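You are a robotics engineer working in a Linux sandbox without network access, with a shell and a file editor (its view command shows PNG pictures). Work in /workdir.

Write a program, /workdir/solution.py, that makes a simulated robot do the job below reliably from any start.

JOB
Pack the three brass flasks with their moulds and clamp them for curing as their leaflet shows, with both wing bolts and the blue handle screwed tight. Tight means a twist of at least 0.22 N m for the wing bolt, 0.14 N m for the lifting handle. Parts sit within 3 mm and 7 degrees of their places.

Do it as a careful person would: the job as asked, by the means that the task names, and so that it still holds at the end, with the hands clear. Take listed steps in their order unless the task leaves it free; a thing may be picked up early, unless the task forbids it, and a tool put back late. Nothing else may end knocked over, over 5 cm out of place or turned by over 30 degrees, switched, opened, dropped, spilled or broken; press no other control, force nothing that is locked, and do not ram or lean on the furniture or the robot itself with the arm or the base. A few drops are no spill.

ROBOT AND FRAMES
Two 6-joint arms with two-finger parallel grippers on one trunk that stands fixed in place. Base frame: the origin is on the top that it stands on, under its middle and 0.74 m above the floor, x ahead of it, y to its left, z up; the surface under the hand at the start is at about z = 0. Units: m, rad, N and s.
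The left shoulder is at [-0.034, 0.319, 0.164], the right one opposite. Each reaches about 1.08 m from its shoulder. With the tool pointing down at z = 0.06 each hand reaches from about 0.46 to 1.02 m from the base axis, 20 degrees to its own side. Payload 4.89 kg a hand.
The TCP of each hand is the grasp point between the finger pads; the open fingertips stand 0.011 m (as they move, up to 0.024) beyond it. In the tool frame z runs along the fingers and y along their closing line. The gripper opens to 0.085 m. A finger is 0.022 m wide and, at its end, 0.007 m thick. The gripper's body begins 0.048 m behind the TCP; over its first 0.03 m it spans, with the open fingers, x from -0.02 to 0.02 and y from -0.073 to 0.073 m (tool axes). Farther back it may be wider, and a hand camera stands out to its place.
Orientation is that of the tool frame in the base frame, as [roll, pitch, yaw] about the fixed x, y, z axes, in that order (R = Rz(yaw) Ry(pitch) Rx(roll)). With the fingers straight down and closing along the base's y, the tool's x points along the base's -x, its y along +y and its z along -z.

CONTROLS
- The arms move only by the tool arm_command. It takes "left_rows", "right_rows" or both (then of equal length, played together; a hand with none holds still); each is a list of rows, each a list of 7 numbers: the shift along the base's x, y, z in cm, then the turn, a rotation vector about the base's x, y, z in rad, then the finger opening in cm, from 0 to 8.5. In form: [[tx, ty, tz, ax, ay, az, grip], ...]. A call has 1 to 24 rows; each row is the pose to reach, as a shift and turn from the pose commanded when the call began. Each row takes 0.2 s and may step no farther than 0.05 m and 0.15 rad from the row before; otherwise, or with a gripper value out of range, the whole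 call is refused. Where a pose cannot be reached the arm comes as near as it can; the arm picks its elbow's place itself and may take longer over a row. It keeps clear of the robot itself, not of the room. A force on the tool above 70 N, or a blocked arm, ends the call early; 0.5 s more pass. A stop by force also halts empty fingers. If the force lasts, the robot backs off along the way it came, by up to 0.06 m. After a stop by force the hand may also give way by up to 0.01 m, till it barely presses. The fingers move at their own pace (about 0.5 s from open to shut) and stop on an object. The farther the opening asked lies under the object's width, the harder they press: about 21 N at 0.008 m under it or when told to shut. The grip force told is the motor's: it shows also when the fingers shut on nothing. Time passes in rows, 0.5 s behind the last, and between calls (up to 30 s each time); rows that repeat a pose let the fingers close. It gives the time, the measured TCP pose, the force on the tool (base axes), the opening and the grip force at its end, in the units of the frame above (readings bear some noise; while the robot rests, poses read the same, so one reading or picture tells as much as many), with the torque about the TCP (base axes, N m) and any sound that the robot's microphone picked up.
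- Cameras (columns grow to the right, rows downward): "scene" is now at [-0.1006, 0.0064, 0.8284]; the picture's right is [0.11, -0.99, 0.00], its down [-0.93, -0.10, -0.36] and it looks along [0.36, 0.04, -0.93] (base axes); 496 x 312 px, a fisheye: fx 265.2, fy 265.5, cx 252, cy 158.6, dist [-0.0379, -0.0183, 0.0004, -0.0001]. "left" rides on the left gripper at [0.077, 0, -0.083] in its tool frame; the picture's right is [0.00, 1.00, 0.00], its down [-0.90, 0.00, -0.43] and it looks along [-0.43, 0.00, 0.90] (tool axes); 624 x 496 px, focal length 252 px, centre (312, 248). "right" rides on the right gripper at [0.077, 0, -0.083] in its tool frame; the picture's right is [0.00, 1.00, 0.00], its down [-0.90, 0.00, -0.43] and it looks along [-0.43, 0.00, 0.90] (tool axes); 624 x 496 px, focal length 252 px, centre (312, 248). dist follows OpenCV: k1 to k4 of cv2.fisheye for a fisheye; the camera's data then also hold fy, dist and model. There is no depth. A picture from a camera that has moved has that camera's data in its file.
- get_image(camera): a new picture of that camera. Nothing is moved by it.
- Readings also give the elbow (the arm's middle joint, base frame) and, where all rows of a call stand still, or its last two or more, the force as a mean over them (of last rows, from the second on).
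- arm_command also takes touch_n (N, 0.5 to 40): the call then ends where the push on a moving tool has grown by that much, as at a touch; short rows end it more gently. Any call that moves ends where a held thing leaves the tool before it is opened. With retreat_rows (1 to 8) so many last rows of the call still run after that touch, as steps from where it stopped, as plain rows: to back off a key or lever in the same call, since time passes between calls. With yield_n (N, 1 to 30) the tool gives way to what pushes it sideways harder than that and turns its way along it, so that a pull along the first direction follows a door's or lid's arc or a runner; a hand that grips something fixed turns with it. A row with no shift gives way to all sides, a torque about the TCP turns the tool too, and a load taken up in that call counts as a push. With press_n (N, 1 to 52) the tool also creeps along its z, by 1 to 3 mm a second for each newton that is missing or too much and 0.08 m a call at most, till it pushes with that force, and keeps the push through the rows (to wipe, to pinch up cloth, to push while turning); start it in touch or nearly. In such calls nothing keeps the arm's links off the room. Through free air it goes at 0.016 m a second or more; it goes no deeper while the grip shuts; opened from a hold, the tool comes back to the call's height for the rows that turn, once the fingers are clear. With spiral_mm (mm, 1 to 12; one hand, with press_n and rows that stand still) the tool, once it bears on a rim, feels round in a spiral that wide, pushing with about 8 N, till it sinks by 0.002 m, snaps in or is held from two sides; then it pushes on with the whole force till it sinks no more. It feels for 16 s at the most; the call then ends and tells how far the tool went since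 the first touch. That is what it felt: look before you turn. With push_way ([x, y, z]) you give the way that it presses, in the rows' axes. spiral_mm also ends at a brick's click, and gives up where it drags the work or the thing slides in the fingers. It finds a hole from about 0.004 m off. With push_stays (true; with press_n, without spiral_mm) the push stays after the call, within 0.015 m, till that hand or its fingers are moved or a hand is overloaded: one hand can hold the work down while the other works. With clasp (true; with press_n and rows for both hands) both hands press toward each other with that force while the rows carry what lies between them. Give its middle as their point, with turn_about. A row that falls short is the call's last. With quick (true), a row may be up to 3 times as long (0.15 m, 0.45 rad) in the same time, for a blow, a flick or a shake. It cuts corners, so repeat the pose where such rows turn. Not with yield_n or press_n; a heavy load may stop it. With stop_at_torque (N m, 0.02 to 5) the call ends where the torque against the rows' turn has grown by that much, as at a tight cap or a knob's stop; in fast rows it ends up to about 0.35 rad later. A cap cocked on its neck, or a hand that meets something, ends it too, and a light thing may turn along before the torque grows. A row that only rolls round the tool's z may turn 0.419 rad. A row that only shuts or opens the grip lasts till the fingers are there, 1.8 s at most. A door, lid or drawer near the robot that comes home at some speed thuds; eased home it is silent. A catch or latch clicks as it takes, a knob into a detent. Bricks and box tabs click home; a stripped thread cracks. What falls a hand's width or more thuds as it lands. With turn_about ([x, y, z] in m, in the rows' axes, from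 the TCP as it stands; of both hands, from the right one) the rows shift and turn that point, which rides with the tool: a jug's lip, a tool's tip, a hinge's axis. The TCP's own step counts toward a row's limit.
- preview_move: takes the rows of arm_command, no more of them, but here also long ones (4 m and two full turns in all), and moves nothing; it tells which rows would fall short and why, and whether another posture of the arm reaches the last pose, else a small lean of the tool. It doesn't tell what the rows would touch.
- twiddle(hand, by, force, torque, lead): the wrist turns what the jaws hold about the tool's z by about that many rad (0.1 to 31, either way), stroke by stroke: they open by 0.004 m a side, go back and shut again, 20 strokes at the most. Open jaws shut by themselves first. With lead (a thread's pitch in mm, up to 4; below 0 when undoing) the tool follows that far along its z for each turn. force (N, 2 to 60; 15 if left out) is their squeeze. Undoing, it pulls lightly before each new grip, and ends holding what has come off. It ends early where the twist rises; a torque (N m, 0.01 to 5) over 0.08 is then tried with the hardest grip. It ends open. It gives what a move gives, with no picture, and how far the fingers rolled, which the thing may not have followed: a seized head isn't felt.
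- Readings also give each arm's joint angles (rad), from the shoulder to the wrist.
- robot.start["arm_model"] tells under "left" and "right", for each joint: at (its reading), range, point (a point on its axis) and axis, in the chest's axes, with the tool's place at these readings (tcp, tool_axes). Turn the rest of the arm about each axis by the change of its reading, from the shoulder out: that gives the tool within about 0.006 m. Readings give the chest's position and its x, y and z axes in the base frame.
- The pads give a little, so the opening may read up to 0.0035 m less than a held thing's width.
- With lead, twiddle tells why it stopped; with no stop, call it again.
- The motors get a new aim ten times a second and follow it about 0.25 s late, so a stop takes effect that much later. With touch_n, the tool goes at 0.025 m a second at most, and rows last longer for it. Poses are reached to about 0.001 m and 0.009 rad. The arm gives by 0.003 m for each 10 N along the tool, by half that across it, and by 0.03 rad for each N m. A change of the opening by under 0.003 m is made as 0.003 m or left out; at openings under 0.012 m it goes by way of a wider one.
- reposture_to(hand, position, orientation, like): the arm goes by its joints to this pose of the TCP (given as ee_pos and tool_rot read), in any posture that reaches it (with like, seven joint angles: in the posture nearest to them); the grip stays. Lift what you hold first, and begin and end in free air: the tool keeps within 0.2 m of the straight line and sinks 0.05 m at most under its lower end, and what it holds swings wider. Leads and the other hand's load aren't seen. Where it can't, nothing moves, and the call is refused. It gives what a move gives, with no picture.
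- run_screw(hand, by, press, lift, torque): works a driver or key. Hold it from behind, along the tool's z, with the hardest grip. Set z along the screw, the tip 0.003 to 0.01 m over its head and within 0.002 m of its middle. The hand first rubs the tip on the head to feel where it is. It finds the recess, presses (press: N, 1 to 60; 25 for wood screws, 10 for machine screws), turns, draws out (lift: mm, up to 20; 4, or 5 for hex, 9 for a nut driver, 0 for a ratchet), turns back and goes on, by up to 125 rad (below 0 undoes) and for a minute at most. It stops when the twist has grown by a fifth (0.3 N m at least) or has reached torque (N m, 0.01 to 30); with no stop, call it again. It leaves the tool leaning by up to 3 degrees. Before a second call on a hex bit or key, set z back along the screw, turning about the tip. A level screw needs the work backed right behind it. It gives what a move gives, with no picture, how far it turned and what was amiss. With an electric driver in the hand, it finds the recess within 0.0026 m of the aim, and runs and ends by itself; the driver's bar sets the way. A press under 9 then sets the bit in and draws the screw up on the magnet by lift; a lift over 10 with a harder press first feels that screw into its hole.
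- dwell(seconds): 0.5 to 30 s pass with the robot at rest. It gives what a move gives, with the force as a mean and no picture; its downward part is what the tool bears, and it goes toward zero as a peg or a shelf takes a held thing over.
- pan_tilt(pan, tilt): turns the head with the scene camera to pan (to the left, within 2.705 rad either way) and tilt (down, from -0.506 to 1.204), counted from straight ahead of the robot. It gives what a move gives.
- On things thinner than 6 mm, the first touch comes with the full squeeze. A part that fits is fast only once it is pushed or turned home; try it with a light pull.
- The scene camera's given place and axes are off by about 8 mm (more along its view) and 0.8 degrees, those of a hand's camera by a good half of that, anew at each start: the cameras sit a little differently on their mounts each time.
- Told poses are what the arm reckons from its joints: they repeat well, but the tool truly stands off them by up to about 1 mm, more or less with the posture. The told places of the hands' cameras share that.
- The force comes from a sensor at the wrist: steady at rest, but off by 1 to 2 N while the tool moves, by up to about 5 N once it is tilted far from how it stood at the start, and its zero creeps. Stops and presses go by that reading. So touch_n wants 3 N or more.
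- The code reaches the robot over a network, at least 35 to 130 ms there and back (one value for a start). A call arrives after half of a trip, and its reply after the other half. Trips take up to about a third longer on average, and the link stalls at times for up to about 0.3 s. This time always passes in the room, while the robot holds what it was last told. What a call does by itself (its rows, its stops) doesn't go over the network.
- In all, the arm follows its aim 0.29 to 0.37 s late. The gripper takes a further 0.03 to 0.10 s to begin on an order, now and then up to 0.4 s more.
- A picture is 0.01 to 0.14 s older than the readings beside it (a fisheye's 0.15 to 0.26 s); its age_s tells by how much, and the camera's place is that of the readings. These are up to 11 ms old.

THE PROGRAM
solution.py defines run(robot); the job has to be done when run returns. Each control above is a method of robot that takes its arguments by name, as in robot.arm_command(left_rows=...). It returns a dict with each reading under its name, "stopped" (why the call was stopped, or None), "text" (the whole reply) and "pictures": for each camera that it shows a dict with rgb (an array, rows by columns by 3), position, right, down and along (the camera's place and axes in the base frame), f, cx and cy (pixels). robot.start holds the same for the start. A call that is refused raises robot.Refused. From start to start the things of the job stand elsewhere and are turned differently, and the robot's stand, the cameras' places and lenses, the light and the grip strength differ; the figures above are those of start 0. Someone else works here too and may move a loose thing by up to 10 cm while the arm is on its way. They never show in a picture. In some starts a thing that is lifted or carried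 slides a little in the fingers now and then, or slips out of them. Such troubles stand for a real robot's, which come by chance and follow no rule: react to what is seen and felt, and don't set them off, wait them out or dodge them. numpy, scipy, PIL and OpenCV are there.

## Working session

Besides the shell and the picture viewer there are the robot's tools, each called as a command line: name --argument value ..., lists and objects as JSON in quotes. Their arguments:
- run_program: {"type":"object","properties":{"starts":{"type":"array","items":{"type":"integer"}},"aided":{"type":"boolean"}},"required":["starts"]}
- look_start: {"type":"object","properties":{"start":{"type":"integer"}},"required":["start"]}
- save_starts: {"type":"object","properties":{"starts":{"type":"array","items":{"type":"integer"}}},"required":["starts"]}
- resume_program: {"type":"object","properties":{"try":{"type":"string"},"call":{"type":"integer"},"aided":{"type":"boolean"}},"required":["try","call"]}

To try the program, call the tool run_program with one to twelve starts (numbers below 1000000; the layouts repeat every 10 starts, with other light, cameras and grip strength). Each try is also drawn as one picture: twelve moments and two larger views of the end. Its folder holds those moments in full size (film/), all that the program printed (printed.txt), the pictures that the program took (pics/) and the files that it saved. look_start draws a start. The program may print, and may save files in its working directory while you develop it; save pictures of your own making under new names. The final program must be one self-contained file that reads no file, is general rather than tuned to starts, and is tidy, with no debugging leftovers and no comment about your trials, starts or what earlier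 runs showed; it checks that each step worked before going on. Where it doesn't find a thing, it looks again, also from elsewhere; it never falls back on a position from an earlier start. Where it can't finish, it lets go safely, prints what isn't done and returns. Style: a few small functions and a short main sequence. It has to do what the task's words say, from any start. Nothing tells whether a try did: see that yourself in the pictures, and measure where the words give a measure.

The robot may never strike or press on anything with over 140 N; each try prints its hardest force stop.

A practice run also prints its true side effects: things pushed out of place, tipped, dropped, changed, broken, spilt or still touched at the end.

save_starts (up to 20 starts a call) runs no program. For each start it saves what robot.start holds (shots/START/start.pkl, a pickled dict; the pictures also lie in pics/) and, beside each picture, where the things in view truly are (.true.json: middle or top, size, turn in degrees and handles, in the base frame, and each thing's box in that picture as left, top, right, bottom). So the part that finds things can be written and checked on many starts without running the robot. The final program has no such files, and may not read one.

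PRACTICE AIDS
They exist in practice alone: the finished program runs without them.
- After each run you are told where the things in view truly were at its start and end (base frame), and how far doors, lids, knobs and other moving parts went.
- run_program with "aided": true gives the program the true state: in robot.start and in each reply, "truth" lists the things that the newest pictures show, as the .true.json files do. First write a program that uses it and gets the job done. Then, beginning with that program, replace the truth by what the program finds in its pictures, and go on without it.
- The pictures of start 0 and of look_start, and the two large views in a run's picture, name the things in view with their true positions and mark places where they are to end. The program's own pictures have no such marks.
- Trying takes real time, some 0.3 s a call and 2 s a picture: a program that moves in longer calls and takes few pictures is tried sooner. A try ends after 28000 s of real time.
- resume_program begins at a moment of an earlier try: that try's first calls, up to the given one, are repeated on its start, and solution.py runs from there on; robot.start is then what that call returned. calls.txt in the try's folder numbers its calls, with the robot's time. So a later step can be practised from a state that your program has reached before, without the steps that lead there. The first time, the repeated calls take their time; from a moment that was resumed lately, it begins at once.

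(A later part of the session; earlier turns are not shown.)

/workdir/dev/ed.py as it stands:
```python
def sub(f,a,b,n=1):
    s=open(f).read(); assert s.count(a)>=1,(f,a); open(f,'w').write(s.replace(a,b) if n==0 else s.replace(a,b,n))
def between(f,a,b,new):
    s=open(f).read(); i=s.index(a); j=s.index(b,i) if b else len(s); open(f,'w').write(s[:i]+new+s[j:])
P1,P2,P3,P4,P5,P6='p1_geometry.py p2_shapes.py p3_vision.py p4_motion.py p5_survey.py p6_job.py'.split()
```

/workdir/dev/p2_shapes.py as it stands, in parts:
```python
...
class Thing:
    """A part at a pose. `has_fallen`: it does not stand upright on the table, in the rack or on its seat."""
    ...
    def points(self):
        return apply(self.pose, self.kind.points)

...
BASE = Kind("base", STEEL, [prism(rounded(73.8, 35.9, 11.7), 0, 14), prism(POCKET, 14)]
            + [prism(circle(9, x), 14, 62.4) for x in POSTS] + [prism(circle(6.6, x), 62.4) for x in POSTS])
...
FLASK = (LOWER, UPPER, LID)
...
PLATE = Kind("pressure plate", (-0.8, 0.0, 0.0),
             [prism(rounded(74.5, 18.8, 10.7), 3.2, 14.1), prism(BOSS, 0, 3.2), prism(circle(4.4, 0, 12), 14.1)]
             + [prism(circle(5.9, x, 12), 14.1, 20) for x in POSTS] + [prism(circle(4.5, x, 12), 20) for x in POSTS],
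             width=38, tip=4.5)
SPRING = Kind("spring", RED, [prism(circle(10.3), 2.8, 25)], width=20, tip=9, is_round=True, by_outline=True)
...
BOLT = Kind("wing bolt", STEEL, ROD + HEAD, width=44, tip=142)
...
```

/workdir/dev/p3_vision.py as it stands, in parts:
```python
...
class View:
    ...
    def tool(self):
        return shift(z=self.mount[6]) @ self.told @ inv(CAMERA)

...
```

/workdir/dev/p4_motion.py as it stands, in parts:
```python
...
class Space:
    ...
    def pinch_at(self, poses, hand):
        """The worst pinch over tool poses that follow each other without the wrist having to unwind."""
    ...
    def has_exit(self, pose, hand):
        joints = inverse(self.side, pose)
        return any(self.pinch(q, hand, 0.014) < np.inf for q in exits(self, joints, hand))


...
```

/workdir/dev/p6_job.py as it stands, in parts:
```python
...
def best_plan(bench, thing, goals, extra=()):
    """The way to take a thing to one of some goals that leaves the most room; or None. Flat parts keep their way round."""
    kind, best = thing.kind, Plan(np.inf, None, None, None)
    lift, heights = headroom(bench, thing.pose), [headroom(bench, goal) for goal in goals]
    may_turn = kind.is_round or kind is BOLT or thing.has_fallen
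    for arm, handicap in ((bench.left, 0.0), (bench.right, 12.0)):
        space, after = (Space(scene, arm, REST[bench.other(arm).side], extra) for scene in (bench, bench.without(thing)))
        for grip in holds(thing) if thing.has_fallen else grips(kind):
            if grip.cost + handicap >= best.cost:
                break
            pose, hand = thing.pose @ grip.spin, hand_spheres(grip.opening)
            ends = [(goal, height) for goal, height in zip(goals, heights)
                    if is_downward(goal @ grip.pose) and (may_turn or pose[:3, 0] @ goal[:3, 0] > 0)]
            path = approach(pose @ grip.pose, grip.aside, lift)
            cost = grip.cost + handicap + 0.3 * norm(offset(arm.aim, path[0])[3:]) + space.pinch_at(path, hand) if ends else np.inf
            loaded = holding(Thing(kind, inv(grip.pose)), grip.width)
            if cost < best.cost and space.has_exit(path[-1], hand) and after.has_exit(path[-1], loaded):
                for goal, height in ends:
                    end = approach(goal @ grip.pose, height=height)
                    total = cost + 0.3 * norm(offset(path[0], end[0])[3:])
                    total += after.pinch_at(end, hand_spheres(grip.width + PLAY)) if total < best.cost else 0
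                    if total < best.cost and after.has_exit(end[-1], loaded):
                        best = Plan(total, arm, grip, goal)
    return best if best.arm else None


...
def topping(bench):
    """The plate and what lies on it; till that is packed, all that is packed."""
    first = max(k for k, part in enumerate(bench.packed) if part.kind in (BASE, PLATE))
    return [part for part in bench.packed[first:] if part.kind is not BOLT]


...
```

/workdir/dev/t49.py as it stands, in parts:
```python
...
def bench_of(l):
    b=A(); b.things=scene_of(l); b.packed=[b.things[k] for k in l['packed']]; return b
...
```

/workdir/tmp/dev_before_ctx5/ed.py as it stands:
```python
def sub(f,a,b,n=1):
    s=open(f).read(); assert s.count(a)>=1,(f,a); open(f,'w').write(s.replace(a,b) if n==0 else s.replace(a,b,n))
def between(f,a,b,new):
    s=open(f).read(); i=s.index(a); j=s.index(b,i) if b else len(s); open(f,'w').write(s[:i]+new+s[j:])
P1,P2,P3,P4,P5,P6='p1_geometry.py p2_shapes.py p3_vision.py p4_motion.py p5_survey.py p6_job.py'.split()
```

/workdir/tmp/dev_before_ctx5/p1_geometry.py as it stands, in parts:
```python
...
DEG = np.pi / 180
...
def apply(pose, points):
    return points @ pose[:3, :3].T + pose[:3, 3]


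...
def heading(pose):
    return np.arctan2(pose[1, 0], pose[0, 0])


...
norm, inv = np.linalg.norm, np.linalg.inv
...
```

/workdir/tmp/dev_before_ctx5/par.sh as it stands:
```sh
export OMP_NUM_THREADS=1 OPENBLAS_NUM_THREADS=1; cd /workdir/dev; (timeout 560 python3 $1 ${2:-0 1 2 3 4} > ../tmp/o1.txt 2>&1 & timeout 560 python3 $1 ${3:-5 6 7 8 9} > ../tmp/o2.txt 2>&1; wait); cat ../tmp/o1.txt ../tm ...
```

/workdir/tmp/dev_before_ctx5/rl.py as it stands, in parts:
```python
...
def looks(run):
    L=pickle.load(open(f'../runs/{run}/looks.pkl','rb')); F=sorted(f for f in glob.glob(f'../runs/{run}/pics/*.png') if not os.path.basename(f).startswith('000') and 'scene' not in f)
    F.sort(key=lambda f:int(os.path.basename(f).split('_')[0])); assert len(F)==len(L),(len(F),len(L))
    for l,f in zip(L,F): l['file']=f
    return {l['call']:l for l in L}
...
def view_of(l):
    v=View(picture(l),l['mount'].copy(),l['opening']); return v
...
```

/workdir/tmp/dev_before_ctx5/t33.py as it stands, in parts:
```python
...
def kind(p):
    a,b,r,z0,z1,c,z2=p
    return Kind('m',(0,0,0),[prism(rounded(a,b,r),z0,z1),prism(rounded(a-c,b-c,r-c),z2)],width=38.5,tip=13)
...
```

```bash
cd /workdir/dev; python3 - <<'EOF'
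from ed import *
sub(P6,'and after.has_exit(end[-1], loaded):','and after.pinch_at(end[-1:], loaded) < np.inf:')
EOF
cat > t74.py <<'EOF'
from t49 import *
import lib
R={}
bf=lib.best_fit; last=[]
def spy(*a): r=bf(*a); last.append(r); return r
lib.best_fit=spy
KEY={"lower half":"lower","upper half":"upper","pressure plate":"plate","wing bolt":"bolt"}
def err(l,t):
    key=KEY.get(t.kind.name,t.kind.name.split()[-1]); c=apply(t.pose,np.array([0,0,t.kind.points[:,2].max()/2])); T=[x for x in l['truth'] if key in x['name'] and (key=='base' or 'base' not in x['name'])]
    if not T: return np.nan,np.nan
    x=min(T,key=lambda x:norm(np.array(x['centre'])-c)); e=norm((c-x['centre'])[:2])*1000
    return (e,abs((heading(t.pose)/DEG-x['yaw']+45)%90-45)*(not t.kind.is_round)) if e<20 else (np.nan,np.nan)
def note(tag,run,c,l,t,ok): R.setdefault(tag,[]).append((last[-1][1],*err(l,t),ok)); (not ok) and print('  fail',run,c,tag,'%.2f'%last[-1][1])
def tr(f,*a):
    try: f(*a); return True
    except Failed: return False
for s in sys.argv[1:]:
    run='031_start'+s; L=looks(run); ks=sorted(L)
    for i,c in enumerate(ks[14:-1],14):
        l,n,p=L[c],L[ks[i+1]],L[ks[i-1]]; b=bench_of(l)
        if not l['load'] and n['load'] and n['side']==l['side'] and not(p['load'] and p['side']!=l['side']):
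            t=min((t for t in b.things if t.kind.name==n['load'][0] and t not in b.packed),key=lambda t:norm((t.place-l['tool'][:3,3])[:2]))
            note('take '+t.kind.name[-5:],run,c,l,t,tr(refit,[view_of(l)],[t],b.things,.5))
        elif l['load']:
            v=view_of(l); ld=Thing(KINDS[l['load'][0]],l['load'][1])
            if ld.kind is BOLT: pass
            else: ok=tr(sight_spring if ld.kind is SPRING else sight_load,v,ld); note('held '+ld.kind.name[-5:],run,c,l,Thing(ld.kind,v.tool@ld.pose),ok)
            ok=tr(refit_stack,[v],b,Thing(ld.kind,v.tool@ld.pose)); note('stack under '+ld.kind.name[-5:],run,c,l,topping(b)[-1] if topping(b)[0].kind is BASE and topping(b)[-1].kind in FLASK else topping(b)[0],ok)
        elif p['load'] and p['side']==l['side'] and b.things[-1].kind.name==p['load'][0] and norm((b.things[-1].place-l['tool'][:3,3])[:2])<.08:
            v=view_of(l); t=b.things[-1]
            if t.kind is not PLATE: ok=tr(refit_stack,[v],b,t); note('stack after '+t.kind.name[-5:],run,c,l,topping(b)[0],ok)
            note('placed '+t.kind.name[-5:],run,c,l,t,tr(refit,[v],[t],b.things,.4))
for k,x in sorted(R.items()):
    x=np.array(x,float); print('%-20s n %3d support min %.2f med %.2f | err med %.1f max %.1f | yaw med %.1f max %.1f'%(k,len(x),x[:,0].min(),np.median(x[:,0]),np.nanmedian(x[:,1]),np.nanmax(x[:,1]),np.nanmedian(x[:,2]),np.nanmax(x[:,2])))
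EOF
bash par.sh t74.py "14 18 19 21 22 23" "24 25 26 27 28 29"
```

```text
/workdir/dev/t74.py:34: RuntimeWarning: All-NaN slice encountered
  x=np.array(x,float); print('%-20s n %3d support min %.2f med %.2f | err med %.1f max %.1f | yaw med %.1f max %.1f'%(k,len(x),x[:,0].min(),np.median(x[:,0]),np.nanmedian(x[:,1]),np.nanmax(x[:,1]),np.nanmedian(x[:,2]),np.nanmax(x[:,2])))
held  half           n  36 support min 0.59 med 0.69 | err med 1.0 max 1.7 | yaw med 0.2 max 0.6
held andle           n   5 support min 0.71 med 0.80 | err med nan max nan | yaw med nan max nan
held lid             n  18 support min 0.69 med 0.77 | err med 1.0 max 1.7 | yaw med 0.1 max 0.5
held mould           n  18 support min 0.65 med 0.76 | err med 0.8 max 1.6 | yaw med 0.2 max 0.5
held plate           n   6 support min 0.61 med 0.67 | err med 0.8 max 1.8 | yaw med 0.3 max 0.7
held pring           n  17 support min 0.56 med 0.70 | err med 1.0 max 1.6 | yaw med 0.0 max 0.0
placed  half         n  36 support min 0.60 med 0.71 | err med 1.0 max 1.5 | yaw med 0.2 max 0.6
placed andle         n   5 support min 0.73 med 0.78 | err med nan max nan | yaw med nan max nan
placed lid           n  18 support min 0.73 med 0.79 | err med 0.8 max 1.7 | yaw med 0.3 max 0.6
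placed mould         n  18 support min 0.48 med 0.65 | err med 1.0 max 1.6 | yaw med 0.4 max 1.9
placed plate         n   6 support min 0.65 med 0.72 | err med 0.6 max 1.3 | yaw med 0.2 max 0.5
placed pring         n  11 support min 0.81 med 0.89 | err med 0.7 max 2.1 | yaw med 0.0 max 0.0
stack after  half    n  36 support min 0.46 med 0.61 | err med 0.7 max 2.0 | yaw med 0.2 max 0.9
stack after andle    n   5 support min 0.50 med 0.62 | err med 1.0 max 1.5 | yaw med 0.1 max 0.5
stack after lid      n  18 support min 0.47 med 0.57 | err med 0.8 max 1.9 | yaw med 0.4 max 1.0
stack after mould    n  18 support min 0.53 med 0.63 | err med 0.8 max 1.8 | yaw med 0.2 max 0.9
stack after pring    n  11 support min 0.61 med 0.74 | err med 1.0 max 2.1 | yaw med 0.2 max 0.5
stack under  bolt    n   9 support min 0.52 med 0.64 | err med 1.1 max 2.3 | yaw med 0.4 max 1.1
stack under  half    n  36 support min 0.45 med 0.62 | err med 0.8 max 2.1 | yaw med 0.3 max 1.3
stack under andle    n   5 support min 0.59 med 0.62 | err med 1.0 max 1.4 | yaw med 0.2 max 0.5
stack under lid      n  18 support min 0.47 med 0.58 | err med 0.9 max 1.6 | yaw med 0.3 max 1.2
stack under mould    n  18 support min 0.47 med 0.63 | err med 0.9 max 1.4 | yaw med 0.3 max 0.9
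stack under plate    n   6 support min 0.59 med 0.70 | err med 1.0 max 1.4 | yaw med 0.3 max 0.6
stack under pring    n  17 support min 0.58 med 0.66 | err med 0.9 max 1.9 | yaw med 0.2 max 0.7
take  bolt           n   9 support min 0.62 med 0.73 | err med 1.6 max 1.8 | yaw med 0.4 max 0.7
take  half           n  36 support min 0.68 med 0.76 | err med 0.9 max 1.7 | yaw med 0.2 max 0.7
take andle           n   5 support min 0.69 med 0.75 | err med nan max nan | yaw med nan max nan
take lid             n  18 support min 0.74 med 0.79 | err med 0.9 max 1.8 | yaw med 0.3 max 0.7
take mould           n  18 support min 0.59 med 0.71 | err med 1.0 max 1.7 | yaw med 0.3 max 0.8
take plate           n   6 support min 0.61 med 0.72 | err med 0.8 max 1.4 | yaw med 0.2 max 0.5
take pring           n  12 support min 0.85 med 0.93 | err med 1.0 max 1.7 | yaw med 0.0 max 0.0
/workdir/dev/t74.py:34: RuntimeWarning: All-NaN slice encountered
  x=np.array(x,float); print('%-20s n %3d support min %.2f med %.2f | err med %.1f max %.1f | yaw med %.1f max %.1f'%(k,len(x),x[:,0].min(),np.median(x[:,0]),np.nanmedian(x[:,1]),np.nanmax(x[:,1]),np.nanmedian(x[:,2]),np.nanmax(x[:,2])))
held  half           n  33 support min 0.59 med 0.70 | err med 0.8 max 1.9 | yaw med 0.2 max 0.7
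held andle           n   5 support min 0.78 med 0.80 | err med nan max nan | yaw med nan max nan
held lid             n  16 support min 0.71 med 0.78 | err med 0.9 max 1.3 | yaw med 0.3 max 0.6
held mould           n  16 support min 0.69 med 0.76 | err med 0.6 max 1.6 | yaw med 0.2 max 0.6
held plate           n   5 support min 0.61 med 0.66 | err med 0.6 max 1.2 | yaw med 0.2 max 0.5
held pring           n  11 support min 0.40 med 0.71 | err med 0.9 max 2.5 | yaw med 0.0 max 0.0
placed  half         n  33 support min 0.65 med 0.74 | err med 0.7 max 1.7 | yaw med 0.3 max 0.9
placed andle         n   5 support min 0.69 med 0.80 | err med nan max nan | yaw med nan max nan
placed lid           n  16 support min 0.75 med 0.81 | err med 0.9 max 1.2 | yaw med 0.3 max 0.6
placed mould         n  16 support min 0.55 med 0.69 | err med 0.8 max 1.6 | yaw med 0.3 max 0.7
placed plate         n   5 support min 0.70 med 0.71 | err med 0.5 max 1.6 | yaw med 0.2 max 0.4
placed pring         n  10 support min 0.84 med 0.92 | err med 0.8 max 1.6 | yaw med 0.0 max 0.0
stack after  half    n  33 support min 0.47 med 0.67 | err med 0.6 max 1.2 | yaw med 0.4 max 0.7
stack after andle    n   5 support min 0.59 med 0.75 | err med 0.9 max 1.5 | yaw med 0.3 max 0.5
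stack after lid      n  16 support min 0.49 med 0.62 | err med 0.7 max 1.0 | yaw med 0.3 max 0.8
stack after mould    n  16 support min 0.58 med 0.68 | err med 0.5 max 1.2 | yaw med 0.2 max 0.9
stack after pring    n  10 support min 0.56 med 0.75 | err med 1.1 max 1.5 | yaw med 0.3 max 1.5
stack under  bolt    n  10 support min 0.65 med 0.76 | err med 0.9 max 1.9 | yaw med 0.3 max 0.5
stack under  half    n  33 support min 0.52 med 0.66 | err med 0.7 max 1.3 | yaw med 0.3 max 0.7
stack under andle    n   5 support min 0.62 med 0.75 | err med 1.3 max 1.6 | yaw med 0.1 max 0.7
stack under lid      n  16 support min 0.56 med 0.65 | err med 0.7 max 1.4 | yaw med 0.3 max 0.7
stack under mould    n  16 support min 0.56 med 0.67 | err med 0.9 max 1.9 | yaw med 0.3 max 0.9
stack under plate    n   5 support min 0.62 med 0.70 | err med 0.8 max 1.2 | yaw med 0.2 max 0.7
stack under pring    n  11 support min 0.51 med 0.71 | err med 0.8 max 1.4 | yaw med 0.3 max 0.6
take  bolt           n  10 support min 0.72 med 0.78 | err med 1.7 max 2.4 | yaw med 0.7 max 0.9
take  half           n  33 support min 0.70 med 0.79 | err med 0.7 max 1.3 | yaw med 0.2 max 0.9
take andle           n   5 support min 0.77 med 0.80 | err med nan max nan | yaw med nan max nan
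take lid             n  16 support min 0.78 med 0.81 | err med 0.8 max 1.5 | yaw med 0.3 max 0.7
take mould           n  16 support min 0.64 med 0.75 | err med 0.6 max 1.6 | yaw med 0.1 max 0.6
take plate           n   5 support min 0.66 med 0.69 | err med 0.8 max 1.3 | yaw med 0.3 max 0.6
take pring           n  10 support min 0.87 med 0.96 | err med 0.9 max 1.3 | yaw med 0.0 max 0.0
```

```bash
cd /workdir/dev; wc -l p*.py hooks.py; cat build.sh resume.sh; cat p6_job.py
```

```text
  157 p1_geometry.py
  142 p2_shapes.py
  362 p3_vision.py
  255 p4_motion.py
  153 p5_survey.py
  632 p6_job.py
   18 probe_body.py
  110 hooks.py
 1829 total
cd /workdir/dev; cat p1_geometry.py p2_shapes.py p3_vision.py p4_motion.py p5_survey.py p6_job.py $* > ../solution.py; python3 -m py_compile ../solution.py && wc -l ../solution.py; rm -rf ../__pycache__
# resume.sh RUN STATE_NO CALL [extra.py]
cd /workdir/dev; python3 -c "
import base64,pickle,glob,json,cv2,numpy as np,os
from PIL import Image
st=pickle.load(open('../runs/$1/state%04d.pkl'%$2,'rb')); s='$1'.split('_')[1]
run=[r for r in sorted(glob.glob('../runs/*_'+s)) if os.path.exists(r+'/log.txt') and 'recognise' in open(r+'/log.txt').read()[:200]][-1]
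F=sorted(f for f in glob.glob(run+'/pics/*left.png') if not os.path.basename(f).startswith('000'))[:6]
st['pics']=[dict(json.load(open(f[:-3]+'json')),rgb=cv2.imencode('.jpg',np.array(Image.open(f).convert('RGB')),[1,80])[1].tobytes()) for f in F]
print('_resume(%r,$3)'%base64.b64encode(pickle.dumps(st)))" > _res.py; bash build.sh hooks.py _res.py $4


# ---------------------------------------------------------------- choosing a grip

# How far over its seat a bolt that is held by its shaft is let go.
LET_SLIDE = 0.045
SPINS = [turn("z", k * 30 * DEG) for k in range(12)]
# `spin` turns the part's frame so that it looks the same; `pose` is the tool's in that frame.
Grip = collections.namedtuple("Grip", "cost spin pose width opening aside")
Plan = collections.namedtuple("Plan", "cost arm grip goal")


def symmetries(kind):
    return SPINS[::1 if kind.is_round else 6]


def grip_at(width, tip, tilt=0.0):
    """The tool's pose with the fingers' lowest corner at the height `tip` and, if tilted, near the origin."""
    half = 0.011
    tips = shift(-np.clip(2.5 * half * np.sin(tilt), -0.0075, 0.0075), 0, tip + half * abs(np.sin(tilt)))
    return tips @ pointing_down(0, tilt) @ shift(z=-fingertip(width))


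def grip_on(kind, tilt=0.0):
    """The tool's pose in the frame of a part that stands upright."""
    return grip_at(kind.width, kind.tip, tilt)


@functools.cache
def grips(kind):
    """Ways to take a part that stands upright, plainest first."""
    shifts = [(x, z) for x in ((0, 12, -12) if kind in (*FLASK, PLATE) else [0])
              for z in {LOWER: (0, 6), UPPER: (0, 6), BOLT: [-6]}.get(kind, [0])]
    asides = [0] if kind in IN_RACK else (0, 35, -35)
    tilts = range(0 if kind is BOLT else -48, 49, 8)
    ways = [Grip(abs(tilt) / 12 + abs(x) / 4 + abs(z) / 2 + (9 - play) / 1.5 + abs(aside) / 10, spin,
                 shift(x * MM, 0, z * MM) @ grip_on(kind, tilt * DEG), kind.width, kind.width + play * MM, aside * MM)
            for tilt, (x, z), play, aside, spin in itertools.product(tilts, shifts, (9, 5), asides, symmetries(kind))]
    return sorted(ways, key=lambda grip: grip.cost)


def holds(thing):
    """Ways to take a part that has fallen, across its body, plainest first; a bolt is best held where it balances."""
    kind, is_rod, ways = thing.kind, thing.kind.is_round or thing.kind is BOLT, []
    level = turn("z", np.arctan2(thing.pose[2, 1], thing.pose[2, 0]) * is_rod)
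    middle, axis = shift(*kind.middle) @ shift(z=0.033 * (kind is BOLT)), np.eye(3)[2 * is_rod]
    for side, along in itertools.product(SPINS[::3], {BOLT: (0, 12, -20, -40, -60)}.get(kind, (0, 8, -8))):
        width, spin = np.ptp(kind.body @ side[:3, 1]), level @ side if is_rod else np.eye(4)
        up = (thing.pose @ level @ side)[2]
        frame = inv(spin) @ middle @ shift(*along * MM * axis) @ level @ side @ turn("y", np.arctan2(up[0], up[2]))
        if width < 0.07 and abs(up[1]) < 0.5:
            ways += [Grip(abs(tilt) / 24 + 12 * abs(up[1]) + abs(along) / 6 + (8 - depth) / 2 + (13 - play) / 2, spin,
                          frame @ grip_at(width, -depth * MM, tilt * DEG), width, width + play * MM, 0.0)
                     for tilt, depth, play in itertools.product(range(-60, 61, 6), (8, 6, 4, 2), (13, 9, 5))]
    return sorted(ways, key=lambda grip: grip.cost)


def is_downward(tool):
    return tool[2, 2] < -0.45 and abs(tool[2, 1]) < 0.5


def approach(pose, aside=0.0, height=RISE):
    """The tool's poses on its way up from a grip: straight at first, then also along the fingers' closing line."""
    shares = np.linspace(0, 1, 4 + int(height / 0.06))
    return [pose] + [shift(z=0.02 + share * (height - 0.02)) @ pose @ shift(y=share * aside) for share in shares]


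def headroom(bench, goal):
    """How far over its goal a part is carried: clear of the stack, on which only the screws may stand higher."""
    top = max(part.points[:, 2].max() for part in bench.packed if part.kind not in IN_RACK)
    return max(RISE, top + 0.022 - goal[2, 3]) if norm((goal[:3, 3] - bench.packed[0].place)[:2]) < 0.07 else RISE


def best_plan(bench, thing, goals, extra=()):
    """The way to take a thing to one of some goals that leaves the most room; or None. Flat parts keep their way round."""
    kind, best = thing.kind, Plan(np.inf, None, None, None)
    lift, heights = headroom(bench, thing.pose), [headroom(bench, goal) for goal in goals]
    may_turn = kind.is_round or kind is BOLT or thing.has_fallen
    for arm, handicap in ((bench.left, 0.0), (bench.right, 12.0)):
        space, after = (Space(scene, arm, REST[bench.other(arm).side], extra) for scene in (bench, bench.without(thing)))
        for grip in holds(thing) if thing.has_fallen else grips(kind):
            if grip.cost + handicap >= best.cost:
                break
            pose, hand = thing.pose @ grip.spin, hand_spheres(grip.opening)
            ends = [(goal, height) for goal, height in zip(goals, heights)
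                    if is_downward(goal @ grip.pose) and (may_turn or pose[:3, 0] @ goal[:3, 0] > 0)]
            path = approach(pose @ grip.pose, grip.aside, lift)
            cost = grip.cost + handicap + 0.3 * norm(offset(arm.aim, path[0])[3:]) + space.pinch_at(path, hand) if ends else np.inf
            loaded = holding(Thing(kind, inv(grip.pose)), grip.width)
            if cost < best.cost and space.has_exit(path[-1], hand) and after.has_exit(path[-1], loaded):
                for goal, height in ends:
                    end = approach(goal @ grip.pose, height=height)
                    total = cost + 0.3 * norm(offset(path[0], end[0])[3:])
                    total += after.pinch_at(end, hand_spheres(grip.width + PLAY)) if total < best.cost else 0
                    if total < best.cost and after.pinch_at(end[-1:], loaded) < np.inf:
                        best = Plan(total, arm, grip, goal)
    return best if best.arm else None


def plan_to(bench, thing, seat, extra=()):
    """A plan to bring a part to its seat. Once fallen, a flat part has none, and a bolt is let go well over its seat."""
    if thing.has_fallen and not thing.kind.is_round:
        return best_plan(bench, thing, [shift(z=LET_SLIDE) @ seat @ spin for spin in SPINS]) if thing.kind is BOLT else None
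    return best_plan(bench, thing, [seat @ spin for spin in symmetries(thing.kind)], extra)


def hardship(bench, thing):
    """The cost of taking a thing once the flasks stand at their full height."""
    base = bench.packed[0]
    plan = plan_to(bench, thing, base.pose @ shift(z=0.15), [planes_of(prism(OCTAGON, 0, 143)) @ inv(base.pose)])
    return plan.cost if plan else np.inf


def free_spots(bench, points, room, near):
    """Poses on the table, nearest first, at which some points keep that much room from all things."""
    base = bench.packed[0]
    spots = [shift(*base.place[:2] + [x, y]) @ turn("z", heading(base.pose))
             for x in np.arange(-0.16, 0.17, 0.02) for y in np.arange(-0.24, 0.21, 0.02)]
    return sorted((spot for spot in spots if bench.gap(apply(spot, points)) > room),
                  key=lambda spot: norm(spot[:2, 3] - near[:2]))


def plan_aside(bench, thing):
    """A plan to lay a fallen part on a free spot: upright, else so that it topples upright, else to be turned later."""
    kind = thing.kind
    radius = norm(kind.points - kind.middle, axis=1).max()
    spots = free_spots(bench.without(thing), np.zeros((1, 3)), radius + 0.025, bench.packed[0].place + [0.1, 0.06, 0])[:60:4]
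    for tilt in {SPRING: (0, 90), HANDLE: (90, 180), BOLT: [90]}.get(kind, (0, 30, 55, 70, 90, 180)):
        attitudes = [resting(kind, turn("y", tilt * DEG) @ side) for side in SPINS[:12 if tilt else 1:3]]
        if plan := best_plan(bench, thing, [spot @ spin @ attitude for spot in spots for spin in SPINS[::6] for attitude in attitudes]):
            return plan


def best_slide(bench, thing, goal):
    """An arm and a path that slide a part, with the shut fingers in its hollow, to where it can be gripped; or None."""
    clear, costs = bench.without(thing), {}
    for length, (x, y) in itertools.product((0.04, 0.06, 0.08), circle(1, count=12)):
        way = np.array([x, y, 0]) * length
        if min(clear.gap(thing.points + share * way) for share in (0.3, 0.6, 1, 1.2)) > 0.008:
            if plan := plan_to(clear, Thing(thing.kind, shift(*way) @ thing.pose), goal):
                costs[tuple(way + 0.012 * unit(way))] = plan.cost + 100 * length
    spaces = {arm: Space(clear, arm, REST[bench.other(arm).side]) for arm in bench.arms}
    for way, arm, tilt, spin in itertools.product(sorted(costs, key=costs.get), spaces, (0, 15, -15, 30, -30), SPINS):
        start = shift(z=0.005) @ thing.pose @ spin @ grip_on(thing.kind, tilt * DEG)
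        path = [*approach(start)[::-1], *approach(shift(*way) @ start)]
        if spaces[arm].pinch_at(path, hand_spheres(0)) < 5 and spaces[arm].has_exit(path[0], hand_spheres(0)):
            return arm, path


# ---------------------------------------------------------------- taking and placing

# The least slide in the fingers that the camera tells for sure.
LEAST_SLIP = 0.0019
# How far over its seat a part that goes into a hole is taken to stand on the rim, and how far it may stay over it.
ON_RIM, SEATED = {HANDLE: 0.001, SPRING: 0.003, BOLT: 0.003}, {SPRING: 0.003, BOLT: 0.003}


def refit(views, parts, scene, least):
    """Corrects the poses of parts that move as one from near views, which have to bear them out."""
    kind, pose, others = as_one(parts), parts[0].pose, [thing for thing in scene if thing not in parts]
    turns = [moved(pose, np.r_[0, 0, 0, yaw * DEG * UP]) @ inv(pose) for yaw in ([0] if kind.is_round else (0, 3.5, -3.5))]
    whole, score = best_fit(views, kind, turns, standing(parts[0].kind), others)
    if score < (0.75 if kind.by_outline and not parts[0].has_fallen else least):
        raise Failed(f"the {kind.name} is not where it should be")
    for part in parts:
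        part.pose = whole.pose @ part.pose


def topping(bench):
    """The plate and what lies on it; till that is packed, all that is packed."""
    first = max(k for k, part in enumerate(bench.packed) if part.kind in (BASE, PLATE))
    return [part for part in bench.packed[first:] if part.kind is not BOLT]


def refit_stack(views, bench, *covers):
    refit(views, topping(bench), [*bench.packed, *covers], 0.3)


def straddle(arm, kind, pose):
    """Comes down to a pose with the open fingers on both sides of a part."""
    for stage in (shift(z=0.02) @ pose, pose):
        if arm.line(stage, touch_n=8) and arm.pose[2, 3] - pose[2, 3] > 0.002:
            raise Failed(f"the fingers met something beside the {kind.name}")


def ungrasp(arm, aside=0.0):
    arm.open()
    arm.follow(approach(arm.aim, aside)[1:])


def clear_of_feet(thing):
    """The shift that draws a part out from under the overhang at the foot of either arm."""
    ways = (thing.points[:, None, :2] - FEET[:, :2]).reshape(-1, 2)
    way = ways[norm(ways, axis=1).argmin()]
    return shift(*unit(way) * max(OVERHANG - norm(way), 0))


def take(bench, thing, plan):
    """Looks at a thing from just above, grips it and lifts it."""
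    arm, grip = plan.arm, plan.grip
    rest(bench, bench.other(arm))
    arm.opening = grip.opening
    travel(bench, arm, approach(thing.pose @ grip.spin @ grip.pose, grip.aside)[-1])
    bench.unsure.append(thing)
    refit([arm.look()], [thing], bench.things, 0.4 if thing.has_fallen else 0.5)
    thing.pose = thing.pose @ grip.spin
    straddle(arm, thing.kind, thing.pose @ grip.pose)
    arm.close(grip.width)
    bench.things.remove(thing)
    away = clear_of_feet(thing)
    thing.pose, arm.load, arm.source = away @ thing.pose, Thing(thing.kind, inv(grip.pose)), (thing, grip.aside)
    arm.follow(approach(away @ arm.aim, grip.aside, headroom(bench, thing.pose)))


def bear_down(arm, pose):
    """Lowers the load till it bears, feeling for the hole if it has one; gives by how much it stays over the pose."""
    bears = arm.line(shift(z=-0.006) @ pose, touch_n=8)
    for search in ({}, {"spiral_mm": 4}):
        if arm.pose[2, 3] - pose[2, 3] > ON_RIM.get(arm.load.kind, np.inf):
            arm.press(**search)
    return arm.pose[2, 3] - pose[2, 3] if bears else np.inf


def release(bench, arm, goal, aside=0.0):
    """Lets go of the load at its goal; gives the thing."""
    thing = arm.source[0]
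    thing.pose, thing.has_fallen = goal, goal[2, 2] < 0.98
    bench.things.append(thing)
    ungrasp(arm, aside)
    return thing


def lay_down(bench, arm, goal, aside=0.0):
    path = approach(goal @ inv(arm.load.pose), aside)
    travel(bench, arm, path[-1])
    if aside:
        arm.follow(path[:0:-1])
    bear_down(arm, path[0])
    release(bench, arm, goal, aside)


def draw_out(bench, arm, path):
    """Sets the shut fingers into a part, as deep as they go, and slides it along."""
    rest(bench, bench.other(arm))
    arm.opening = 0.0
    travel(bench, arm, path[0])
    arm.line(path[4], touch_n=5)
    arm.line(shift(*(path[5] - path[4])[:3, 3]) @ arm.aim, touch_n=15)
    arm.follow(approach(arm.aim))
    arm.opening = WIDE


def take_one(bench, kind, seat):
    """Lifts a part of a kind, first one that has fallen, lies on the stack or would be hemmed in by it; gives the plan."""
    things = bench.loose(kind)
    if len(things) > 1 and kind in FLASK:
        things.sort(key=lambda thing: -hardship(bench, thing))
    for thing in sorted(things, key=lambda thing: (not thing.has_fallen, norm((thing.place - seat[:3, 3])[:2]) > 0.03)):
        if plan := plan_to(bench, thing, seat):
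            take(bench, thing, plan)
            return plan
        if thing.has_fallen and (plan := plan_aside(bench, thing)):
            take(bench, thing, plan)
            lay_down(bench, plan.arm, plan.goal)
            raise Failed(f"the fallen {kind.name} had to be laid down anew")
    for thing in things:
        if kind in FLASK and (slide := best_slide(bench, thing, seat)):
            bench.unsure.append(thing)
            draw_out(bench, *slide)
            raise Failed(f"the {kind.name} had to be slid out of a cramped place")
    raise NoWay(f"there is no room to take the {kind.name}")


def slipped(tool, load, shifts, drops, swings):
< truncated lines 295-323 >
...(score, better) < (0.57 if has_slipped else 0.45):
        raise Failed(f"the {load.kind.name} has shifted in the fingers")
    load.pose = inv(view.tool) @ (slid if has_slipped else held).pose


def collar_near(bench, place):
    """Where the plate's collar nearest to a place is, seen from above."""
    collars = apply(topping(bench)[0].pose, np.outer(POSTS, [MM, 0, 0]))[:, :2]
    return collars[norm(collars - place[:2], axis=1).argmin()]


def sight_bolt(bench, arm, own):
    """Measures how a bolt hangs. The other camera sees its swing from the side; the plate ties the two views together."""
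    bolt = own.tool @ arm.load.pose
    angles = [(heading(arm.aim) / DEG + way * yaw, tilt) for yaw in (90, 120, 60, 140, 40) for way in (1, -1) for tilt in (40, 25)]
    (aside,) = views_from(bench, bench.other(arm), vantages(bolt[:3, 3], 0.3, angles), 1)
    rest(bench, bench.other(arm))
    refit_stack([own], bench, Thing(BOLT, bolt))
    plate, _ = best_fit([aside], as_one(topping(bench)), [np.eye(4)], UPRIGHT, [])
    aside.told = inv(plate.pose) @ aside.told
    shaft, score = best_fit([aside], BOLT_SHAFT, slipped(own.tool, arm.load, [0], [0], range(-21, 22, 3)), SWUNG, [])
    if score < 0.45:
        raise Failed("the wing bolt has shifted in the fingers")
    fit([own, aside], [shaft], SWUNG, reaches=(3, 3, 2, 2))
    arm.load.pose = inv(own.tool) @ slid_down(own, BOLT_HEAD, shaft.pose)


def hover(bench, arm, goal):
    """Brings the load over its goal and gives a view. The plate would hide the stack, so it is held to one side."""
    over, asides = shift(z=headroom(bench, goal)) @ goal, (0.05, -0.05) if arm.load.kind is PLATE else (0,)
    return views_from(bench, arm, [over @ shift(y=aside) @ inv(arm.load.pose) for aside in asides], 1)[0]


def has_taken_hold(arm, weight):
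    """Tells by a light pull whether a screw that seems to stand too high is in its thread all the same."""
    pull = np.array([0, 0, 0.005, 0, 0, 0])
    arm.play([pull] * 3)
    is_fast = arm.read("force")[2] < weight - 1.5
    arm.play([-pull])
    return is_fast


def set_down(bench, arm, goal):
    """Lowers the load to its goal, and tells whether it bears there. A bolt draws the plate into line on its way."""
    kind, pose = arm.load.kind, goal @ inv(arm.load.pose)
    entry = shift(*collar_near(bench, goal[:3, 3]) - goal[:2, 3]) @ pose if kind is BOLT else pose
    arm.line(shift(z=headroom(bench, goal) - 0.008) @ entry)
    weight = arm.read("force")[2]
    if kind is BOLT:
        if arm.gripping < BOLT.width:
            return not arm.line(entry, touch_n=6)
        if arm.line(shift(z=0.014) @ entry, touch_n=6):
            return False
        arm.line(shift(z=0.01) @ pose)
    height = bear_down(arm, pose)
    return height < SEATED.get(kind, 0.0018) or kind in IN_RACK and height < 0.012 and has_taken_hold(arm, weight)


def drift(pose, base):
    """The shift and turn that would bring a pose squarely over the base's."""
    return np.r_[(base - pose)[:2, 3], 0, 0, 0, (heading(base) - heading(pose) + np.pi / 2) % np.pi - np.pi / 2]


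def seat_for(carrier, z, x, base):
    """A part's pose on its carrier; flask parts use the play between them to keep the stack over the base."""
    pose = carrier.pose @ shift(x * MM, 0, z * MM)
    play = np.array([0.7 * MM] * 3 + [1.0 * DEG] * 3) * (carrier.kind not in (BASE, PLATE))
    return moved(pose, np.clip(0.6 * drift(pose, base.pose), -play, play))


def sits(thing, seat):
    miss = norm(thing.points.mean(0) - Thing(thing.kind, seat).points.mean(0))
    skew = 0.0 if thing.kind.is_round or thing.kind is BOLT else np.sin(heading(thing.pose) - heading(seat))
    return miss < (0.006 if thing.kind is BOLT else 0.003) and max(norm(thing.pose[:2, 2]), abs(skew)) < np.sin(4 * DEG)


def insert(bench, kind, seat):
    """Takes a part and lowers it into its seat, a little aside if it catches; gives it as it is seen to lie."""
    plan = take_one(bench, kind, seat())
    arm, spin = plan.arm, inv(seat()) @ plan.goal
    for aside in [(0, 0), (0, 0), *circle(0.0012, count=4)]:
        view = hover(bench, arm, seat() @ spin)
        if kind is BOLT:
            sight_bolt(bench, arm, view)
        else:
            (sight_spring if kind is SPRING else sight_load)(view, arm.load)
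        refit_stack([view], bench, Thing(kind, view.tool @ arm.load.pose))
        above = arm.aim
        if set_down(bench, arm, seat() @ spin @ shift(*aside)):
            thing, views = release(bench, arm, seat() @ spin), [arm.look()]
            if kind is not PLATE:
                refit_stack(views, bench, thing)
            refit(views, [thing], bench.things, 0.4)
            return thing
        arm.line(shift(z=above[2, 3] - arm.aim[2, 3]) @ arm.aim)
    raise Failed(f"the {kind.name} does not go into its place")


def install(bench, kind, carrier, z, x=0):
    """Sees to it that a part of a kind sits on its carrier, z mm up and x mm along."""
    seat = functools.partial(seat_for, carrier, z, x, bench.packed[0])
    for part in bench.packed:
        if part.kind is kind and norm(part.place - seat()[:3, 3]) < 0.02:
            return part
    bench.next_seat = seat()
    thing = next((thing for thing in bench.loose(kind) if sits(thing, seat())), None) or insert(bench, kind, seat)
    if not sits(thing, seat()):
        raise Failed(f"the {kind.name} lies askew")
    bench.packed.append(thing)
    bench.unsure.clear()
    return thing


def make_room(bench, plate):
    """Moves the plate away in good time if the stack would come to stand in the way of taking it."""
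    if plate.place[2] < 0.005 and not plate.has_fallen and hardship(bench, plate) > 5:
        for spot in free_spots(bench, PLATE.points, 0.028, plate.place):
            if hardship(bench, Thing(PLATE, spot)) < 4 and (plan := plan_to(bench, plate, spot)):
                arm = plan.arm
                take(bench, plate, plan)
                sight_load(hover(bench, arm, plan.goal), arm.load)
                set_down(bench, arm, plan.goal)
                release(bench, arm, plan.goal)
                refit([arm.look()], [plate], bench.things, 0.5)
                return bench.unsure.clear()


# ---------------------------------------------------------------- screwing

# The half turns that a screw runs freely, and how fast the twist may rise after them (N m a rad).
FREE_RUN, STIFFNESS = {HANDLE: 7, BOLT: 10}, 0.58
# The push (N) on the handle that keeps the loose stack from turning along, in the free run and after it.
LIGHT_PUSH, FIRM_PUSH = 10, 28
# The torques aimed at (N m): what is asked for, the thread's friction and a margin.
SNUG, TIGHT = 0.14, {HANDLE: 0.22, BOLT: 0.32}
# How far the hand follows the sideways drag of a screw that it turns off centre (m a N).
CENTRING = 0.00012


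def half_turn_start(space, thing):
    """The tool's first pose of the half turn over a screw that has the most room; or None."""
    options, hand = [(np.inf, None)], hand_spheres(thing.kind.width + PLAY)
    for spin in SPINS:
        start = shift(*thing.place) @ spin @ grip_on(thing.kind)
        poses = [start @ turn("z", angle) for angle in np.linspace(-0.2, np.pi + 0.2, 9)]
        pinch = space.pinch_at([shift(z=RISE) @ start, *poses], hand)
        if pinch < np.inf:
            options.append((pinch + abs(inverse(space.side, start)[5] + np.pi / 2), start))
    return min(options, key=lambda option: option[0])[1]


def find_screw(view, thing):
    """Corrects the pose of a screw's head, however it is turned, from a view from just above."""
    head = BOLT_HEAD if thing.kind is BOLT else thing.kind
    upright = shift(*apply(thing.pose, thing.kind.tip * UP)[:2], thing.place[2])
    seen, score = best_fit([view], head, [upright @ turn("z", yaw) for yaw in np.arange(0, np.pi, 15 * DEG)], UPRIGHT, [])
    if score < 0.35:
        raise Failed(f"the {thing.kind.name} is not where it should be")
    thing.pose = seen.pose


def reach_screw(bench, thing):
    """Straddles a screw with the arm that has room to turn it; gives the arm and the turn that is left."""
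    for arm in bench.arms:
        start = half_turn_start(Space(bench, arm, REST[bench.other(arm).side]), thing)
        if start is not None:
            rest(bench, bench.other(arm))
            arm.opening = thing.kind.width + PLAY
            travel(bench, arm, shift(z=RISE) @ start)
            find_screw(arm.look(), thing)
            lead = 0.0 if thing.kind.is_round else (heading(start) - heading(thing.pose)) % np.pi
            arm.roll(lead)
            straddle(arm, thing.kind, shift(*thing.place[:2] - start[:2, 3]) @ start @ turn("z", lead))
            return arm, np.pi - lead
    raise NoWay(f"there is no room to turn the {thing.kind.name}")


def stroke(arm, kind, angle, torque, runs_free):
    """Grips, turns in portions too small to overdo the torque, and lets go; tells whether the torque was reached."""
    idle, lack = arm.read("ft_torque")[2], 0.0
    arm.close(kind.width)
    if kind is HANDLE:
        arm.push(LIGHT_PUSH if runs_free else FIRM_PUSH)
    while angle > 0 and lack >= 0:
        portion = angle if runs_free else min(angle, (lack + 0.03) / STIFFNESS)
        arm.roll(portion, -PITCH * portion / (2 * np.pi))
        angle, lack = angle - portion, torque + idle - arm.read("ft_torque")[2]
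    drag = arm.read("force")
    arm.open()
    arm.line(shift(*CENTRING * (drag - arm.read("force"))[:2]) @ arm.aim)
    return lack < 0 and not runs_free


def tighten(bench, thing, torque):
    """Screws a thing down by half turns till it takes the torque."""
    if bench.torques[thing] >= torque:
        return
    arm, angle = reach_screw(bench, thing)
    for _ in range(18):
        bench.strokes[thing] += 1
        tight = stroke(arm, thing.kind, angle, torque, bench.strokes[thing] <= FREE_RUN[thing.kind])
        thing.pose = arm.aim @ inv(grip_on(thing.kind))
        if tight:
            bench.torques[thing] = torque
            return ungrasp(arm)
        arm.roll(-np.pi)
        angle = np.pi
    raise Failed(f"the {thing.kind.name} does not come tight")


def square_up(bench, plate, handle):
    """Screwing the handle in twists the plate; this brings it back over the base, by the handle."""
    base = bench.packed[0]
    for _ in range(4):
        views = views_of_stack(bench, 3)
        refit(views, [base], bench.things, 0.3)
        refit_stack(views, bench)
        way = drift(plate.pose, base.pose)
        if norm(way[:3]) < 0.0015 and abs(way[5]) < 1.2 * DEG:
            return
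        arm, _ = reach_screw(bench, handle)
        arm.close(HANDLE.width)
        arm.play([way / 2, way])
        ungrasp(arm)
        move = moved(plate.pose, way) @ inv(plate.pose)
        for part in topping(bench):
            part.pose = move @ part.pose


# ---------------------------------------------------------------- the job

def put_back(bench, arm):
    """Returns the load to where it was taken from, or else to the nearest free spot."""
    space, (thing, aside) = Space(bench, arm), arm.source
    spots = [(spot @ spin, 0.0) for spot in free_spots(bench, thing.kind.points, 0.028, thing.place) for spin in SPINS[::3]]
    for pose, aside in [(thing.pose, aside), *spots]:
        path = approach(pose @ inv(arm.load.pose), aside)
        if space.pinch_at(path, hand_spheres(arm.opening)) < np.inf and space.has_exit(path[-1], arm.hand):
            return lay_down(bench, arm, pose, aside)
    raise NoWay(f"there is no room to put the {thing.kind.name} down")


def rise_clear(bench, arm):
    """Rises straight up till the hand, with its load, has a way on."""
    for _ in range(6):
        if not Space(bench, arm).has_exit(arm.aim, arm.hand):
            arm.line(shift(z=0.025) @ arm.aim)


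def let_go(bench):
    """Puts back what is held, opens the fingers and frees the hands."""
    for arm in bench.arms:
        if arm.load:
            rise_clear(bench, arm)
            put_back(bench, arm)
        arm.open()
        rise_clear(bench, arm)


def recover(bench):
    """Lets go, and finds anew the stack and each part that is not surely where it was."""
    let_go(bench)
    views = views_from(bench, bench.left, OVERVIEW)
    find_stack(bench, views)
    views += views_of_stack(bench, 3)
    refit_stack(views[-3:], bench)
    movable = [thing for thing in bench.things if thing.kind is SPRING or thing.kind is not RACK and thing not in bench.packed]
    bench.unsure += [thing for thing in movable if thing not in bench.unsure and not is_still_there(bench, views, thing)]
    bench.packed = [part for part in bench.packed if part not in bench.unsure]
    for thing in bench.unsure.copy():
        bench.things = [*bench.without(thing).things, find_again(bench, thing, views)]
        bench.unsure.remove(thing)
        bench.room[-1] = fence(bench)


def pack_and_clamp(bench):
    """The leaflet's steps, passing over those that are done; heights are in mm over the part below."""
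    for plate in bench.loose(PLATE):
        make_room(bench, plate)
    top = base = bench.packed[0]
    for mould in MOULDS:
        lower = install(bench, LOWER, top, 11 if top is base else 9.05)
        install(bench, mould, lower, 7)
        upper = install(bench, UPPER, lower, 19)
        top = install(bench, LID, upper, 15)
    plate = install(bench, PLATE, top, 9.05)
    for x in POSTS:
        install(bench, SPRING, plate, 15, x)
    handle = install(bench, HANDLE, plate, 11.8)
    tighten(bench, handle, TIGHT[HANDLE])
    if missing(bench.packed).count(BOLT) == 2:
        square_up(bench, plate, handle)
    first, second = [install(bench, BOLT, base, 58, x) for x in POSTS]
    for bolt, torque in ((first, SNUG), (second, TIGHT[BOLT]), (first, TIGHT[BOLT])):
        tighten(bench, bolt, torque)
    for arm in bench.arms:
        rest(bench, arm)


def persist(bench):
    """Does the job; after a mishap it looks round and takes it up again, as long as it gets on."""
    mishaps = collections.Counter()
    while max(mishaps.values(), default=0) < 8:
        try:
            if mishaps:
                recover(bench)
            return pack_and_clamp(bench)
        except Failed as mishap:
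            print(f"Looking again: {mishap}.")
            mishaps[len(bench.packed)] += 1
    raise Failed("too many mishaps in one step")


def undone(bench):
    """What is still to be done, in words."""
    to_place = [kind.name for kind in missing(bench.packed) if kind is not BASE]
    to_tighten = [part.kind.name for part in bench.packed if bench.torques[part] < TIGHT.get(part.kind, 0)]
    return f"Not in place: {', '.join(to_place) or 'nothing'}. In place but not tight: {', '.join(to_tighten) or 'nothing'}."


def run(robot):
    bench = Bench(robot)
    try:
        survey(bench)
        persist(bench)
        print("Done.")
    except (Failed, robot.Refused) as reason:
        with contextlib.suppress(Failed, robot.Refused):
            let_go(bench)
        print(f"Stopped: {reason}. {undone(bench)}")
```

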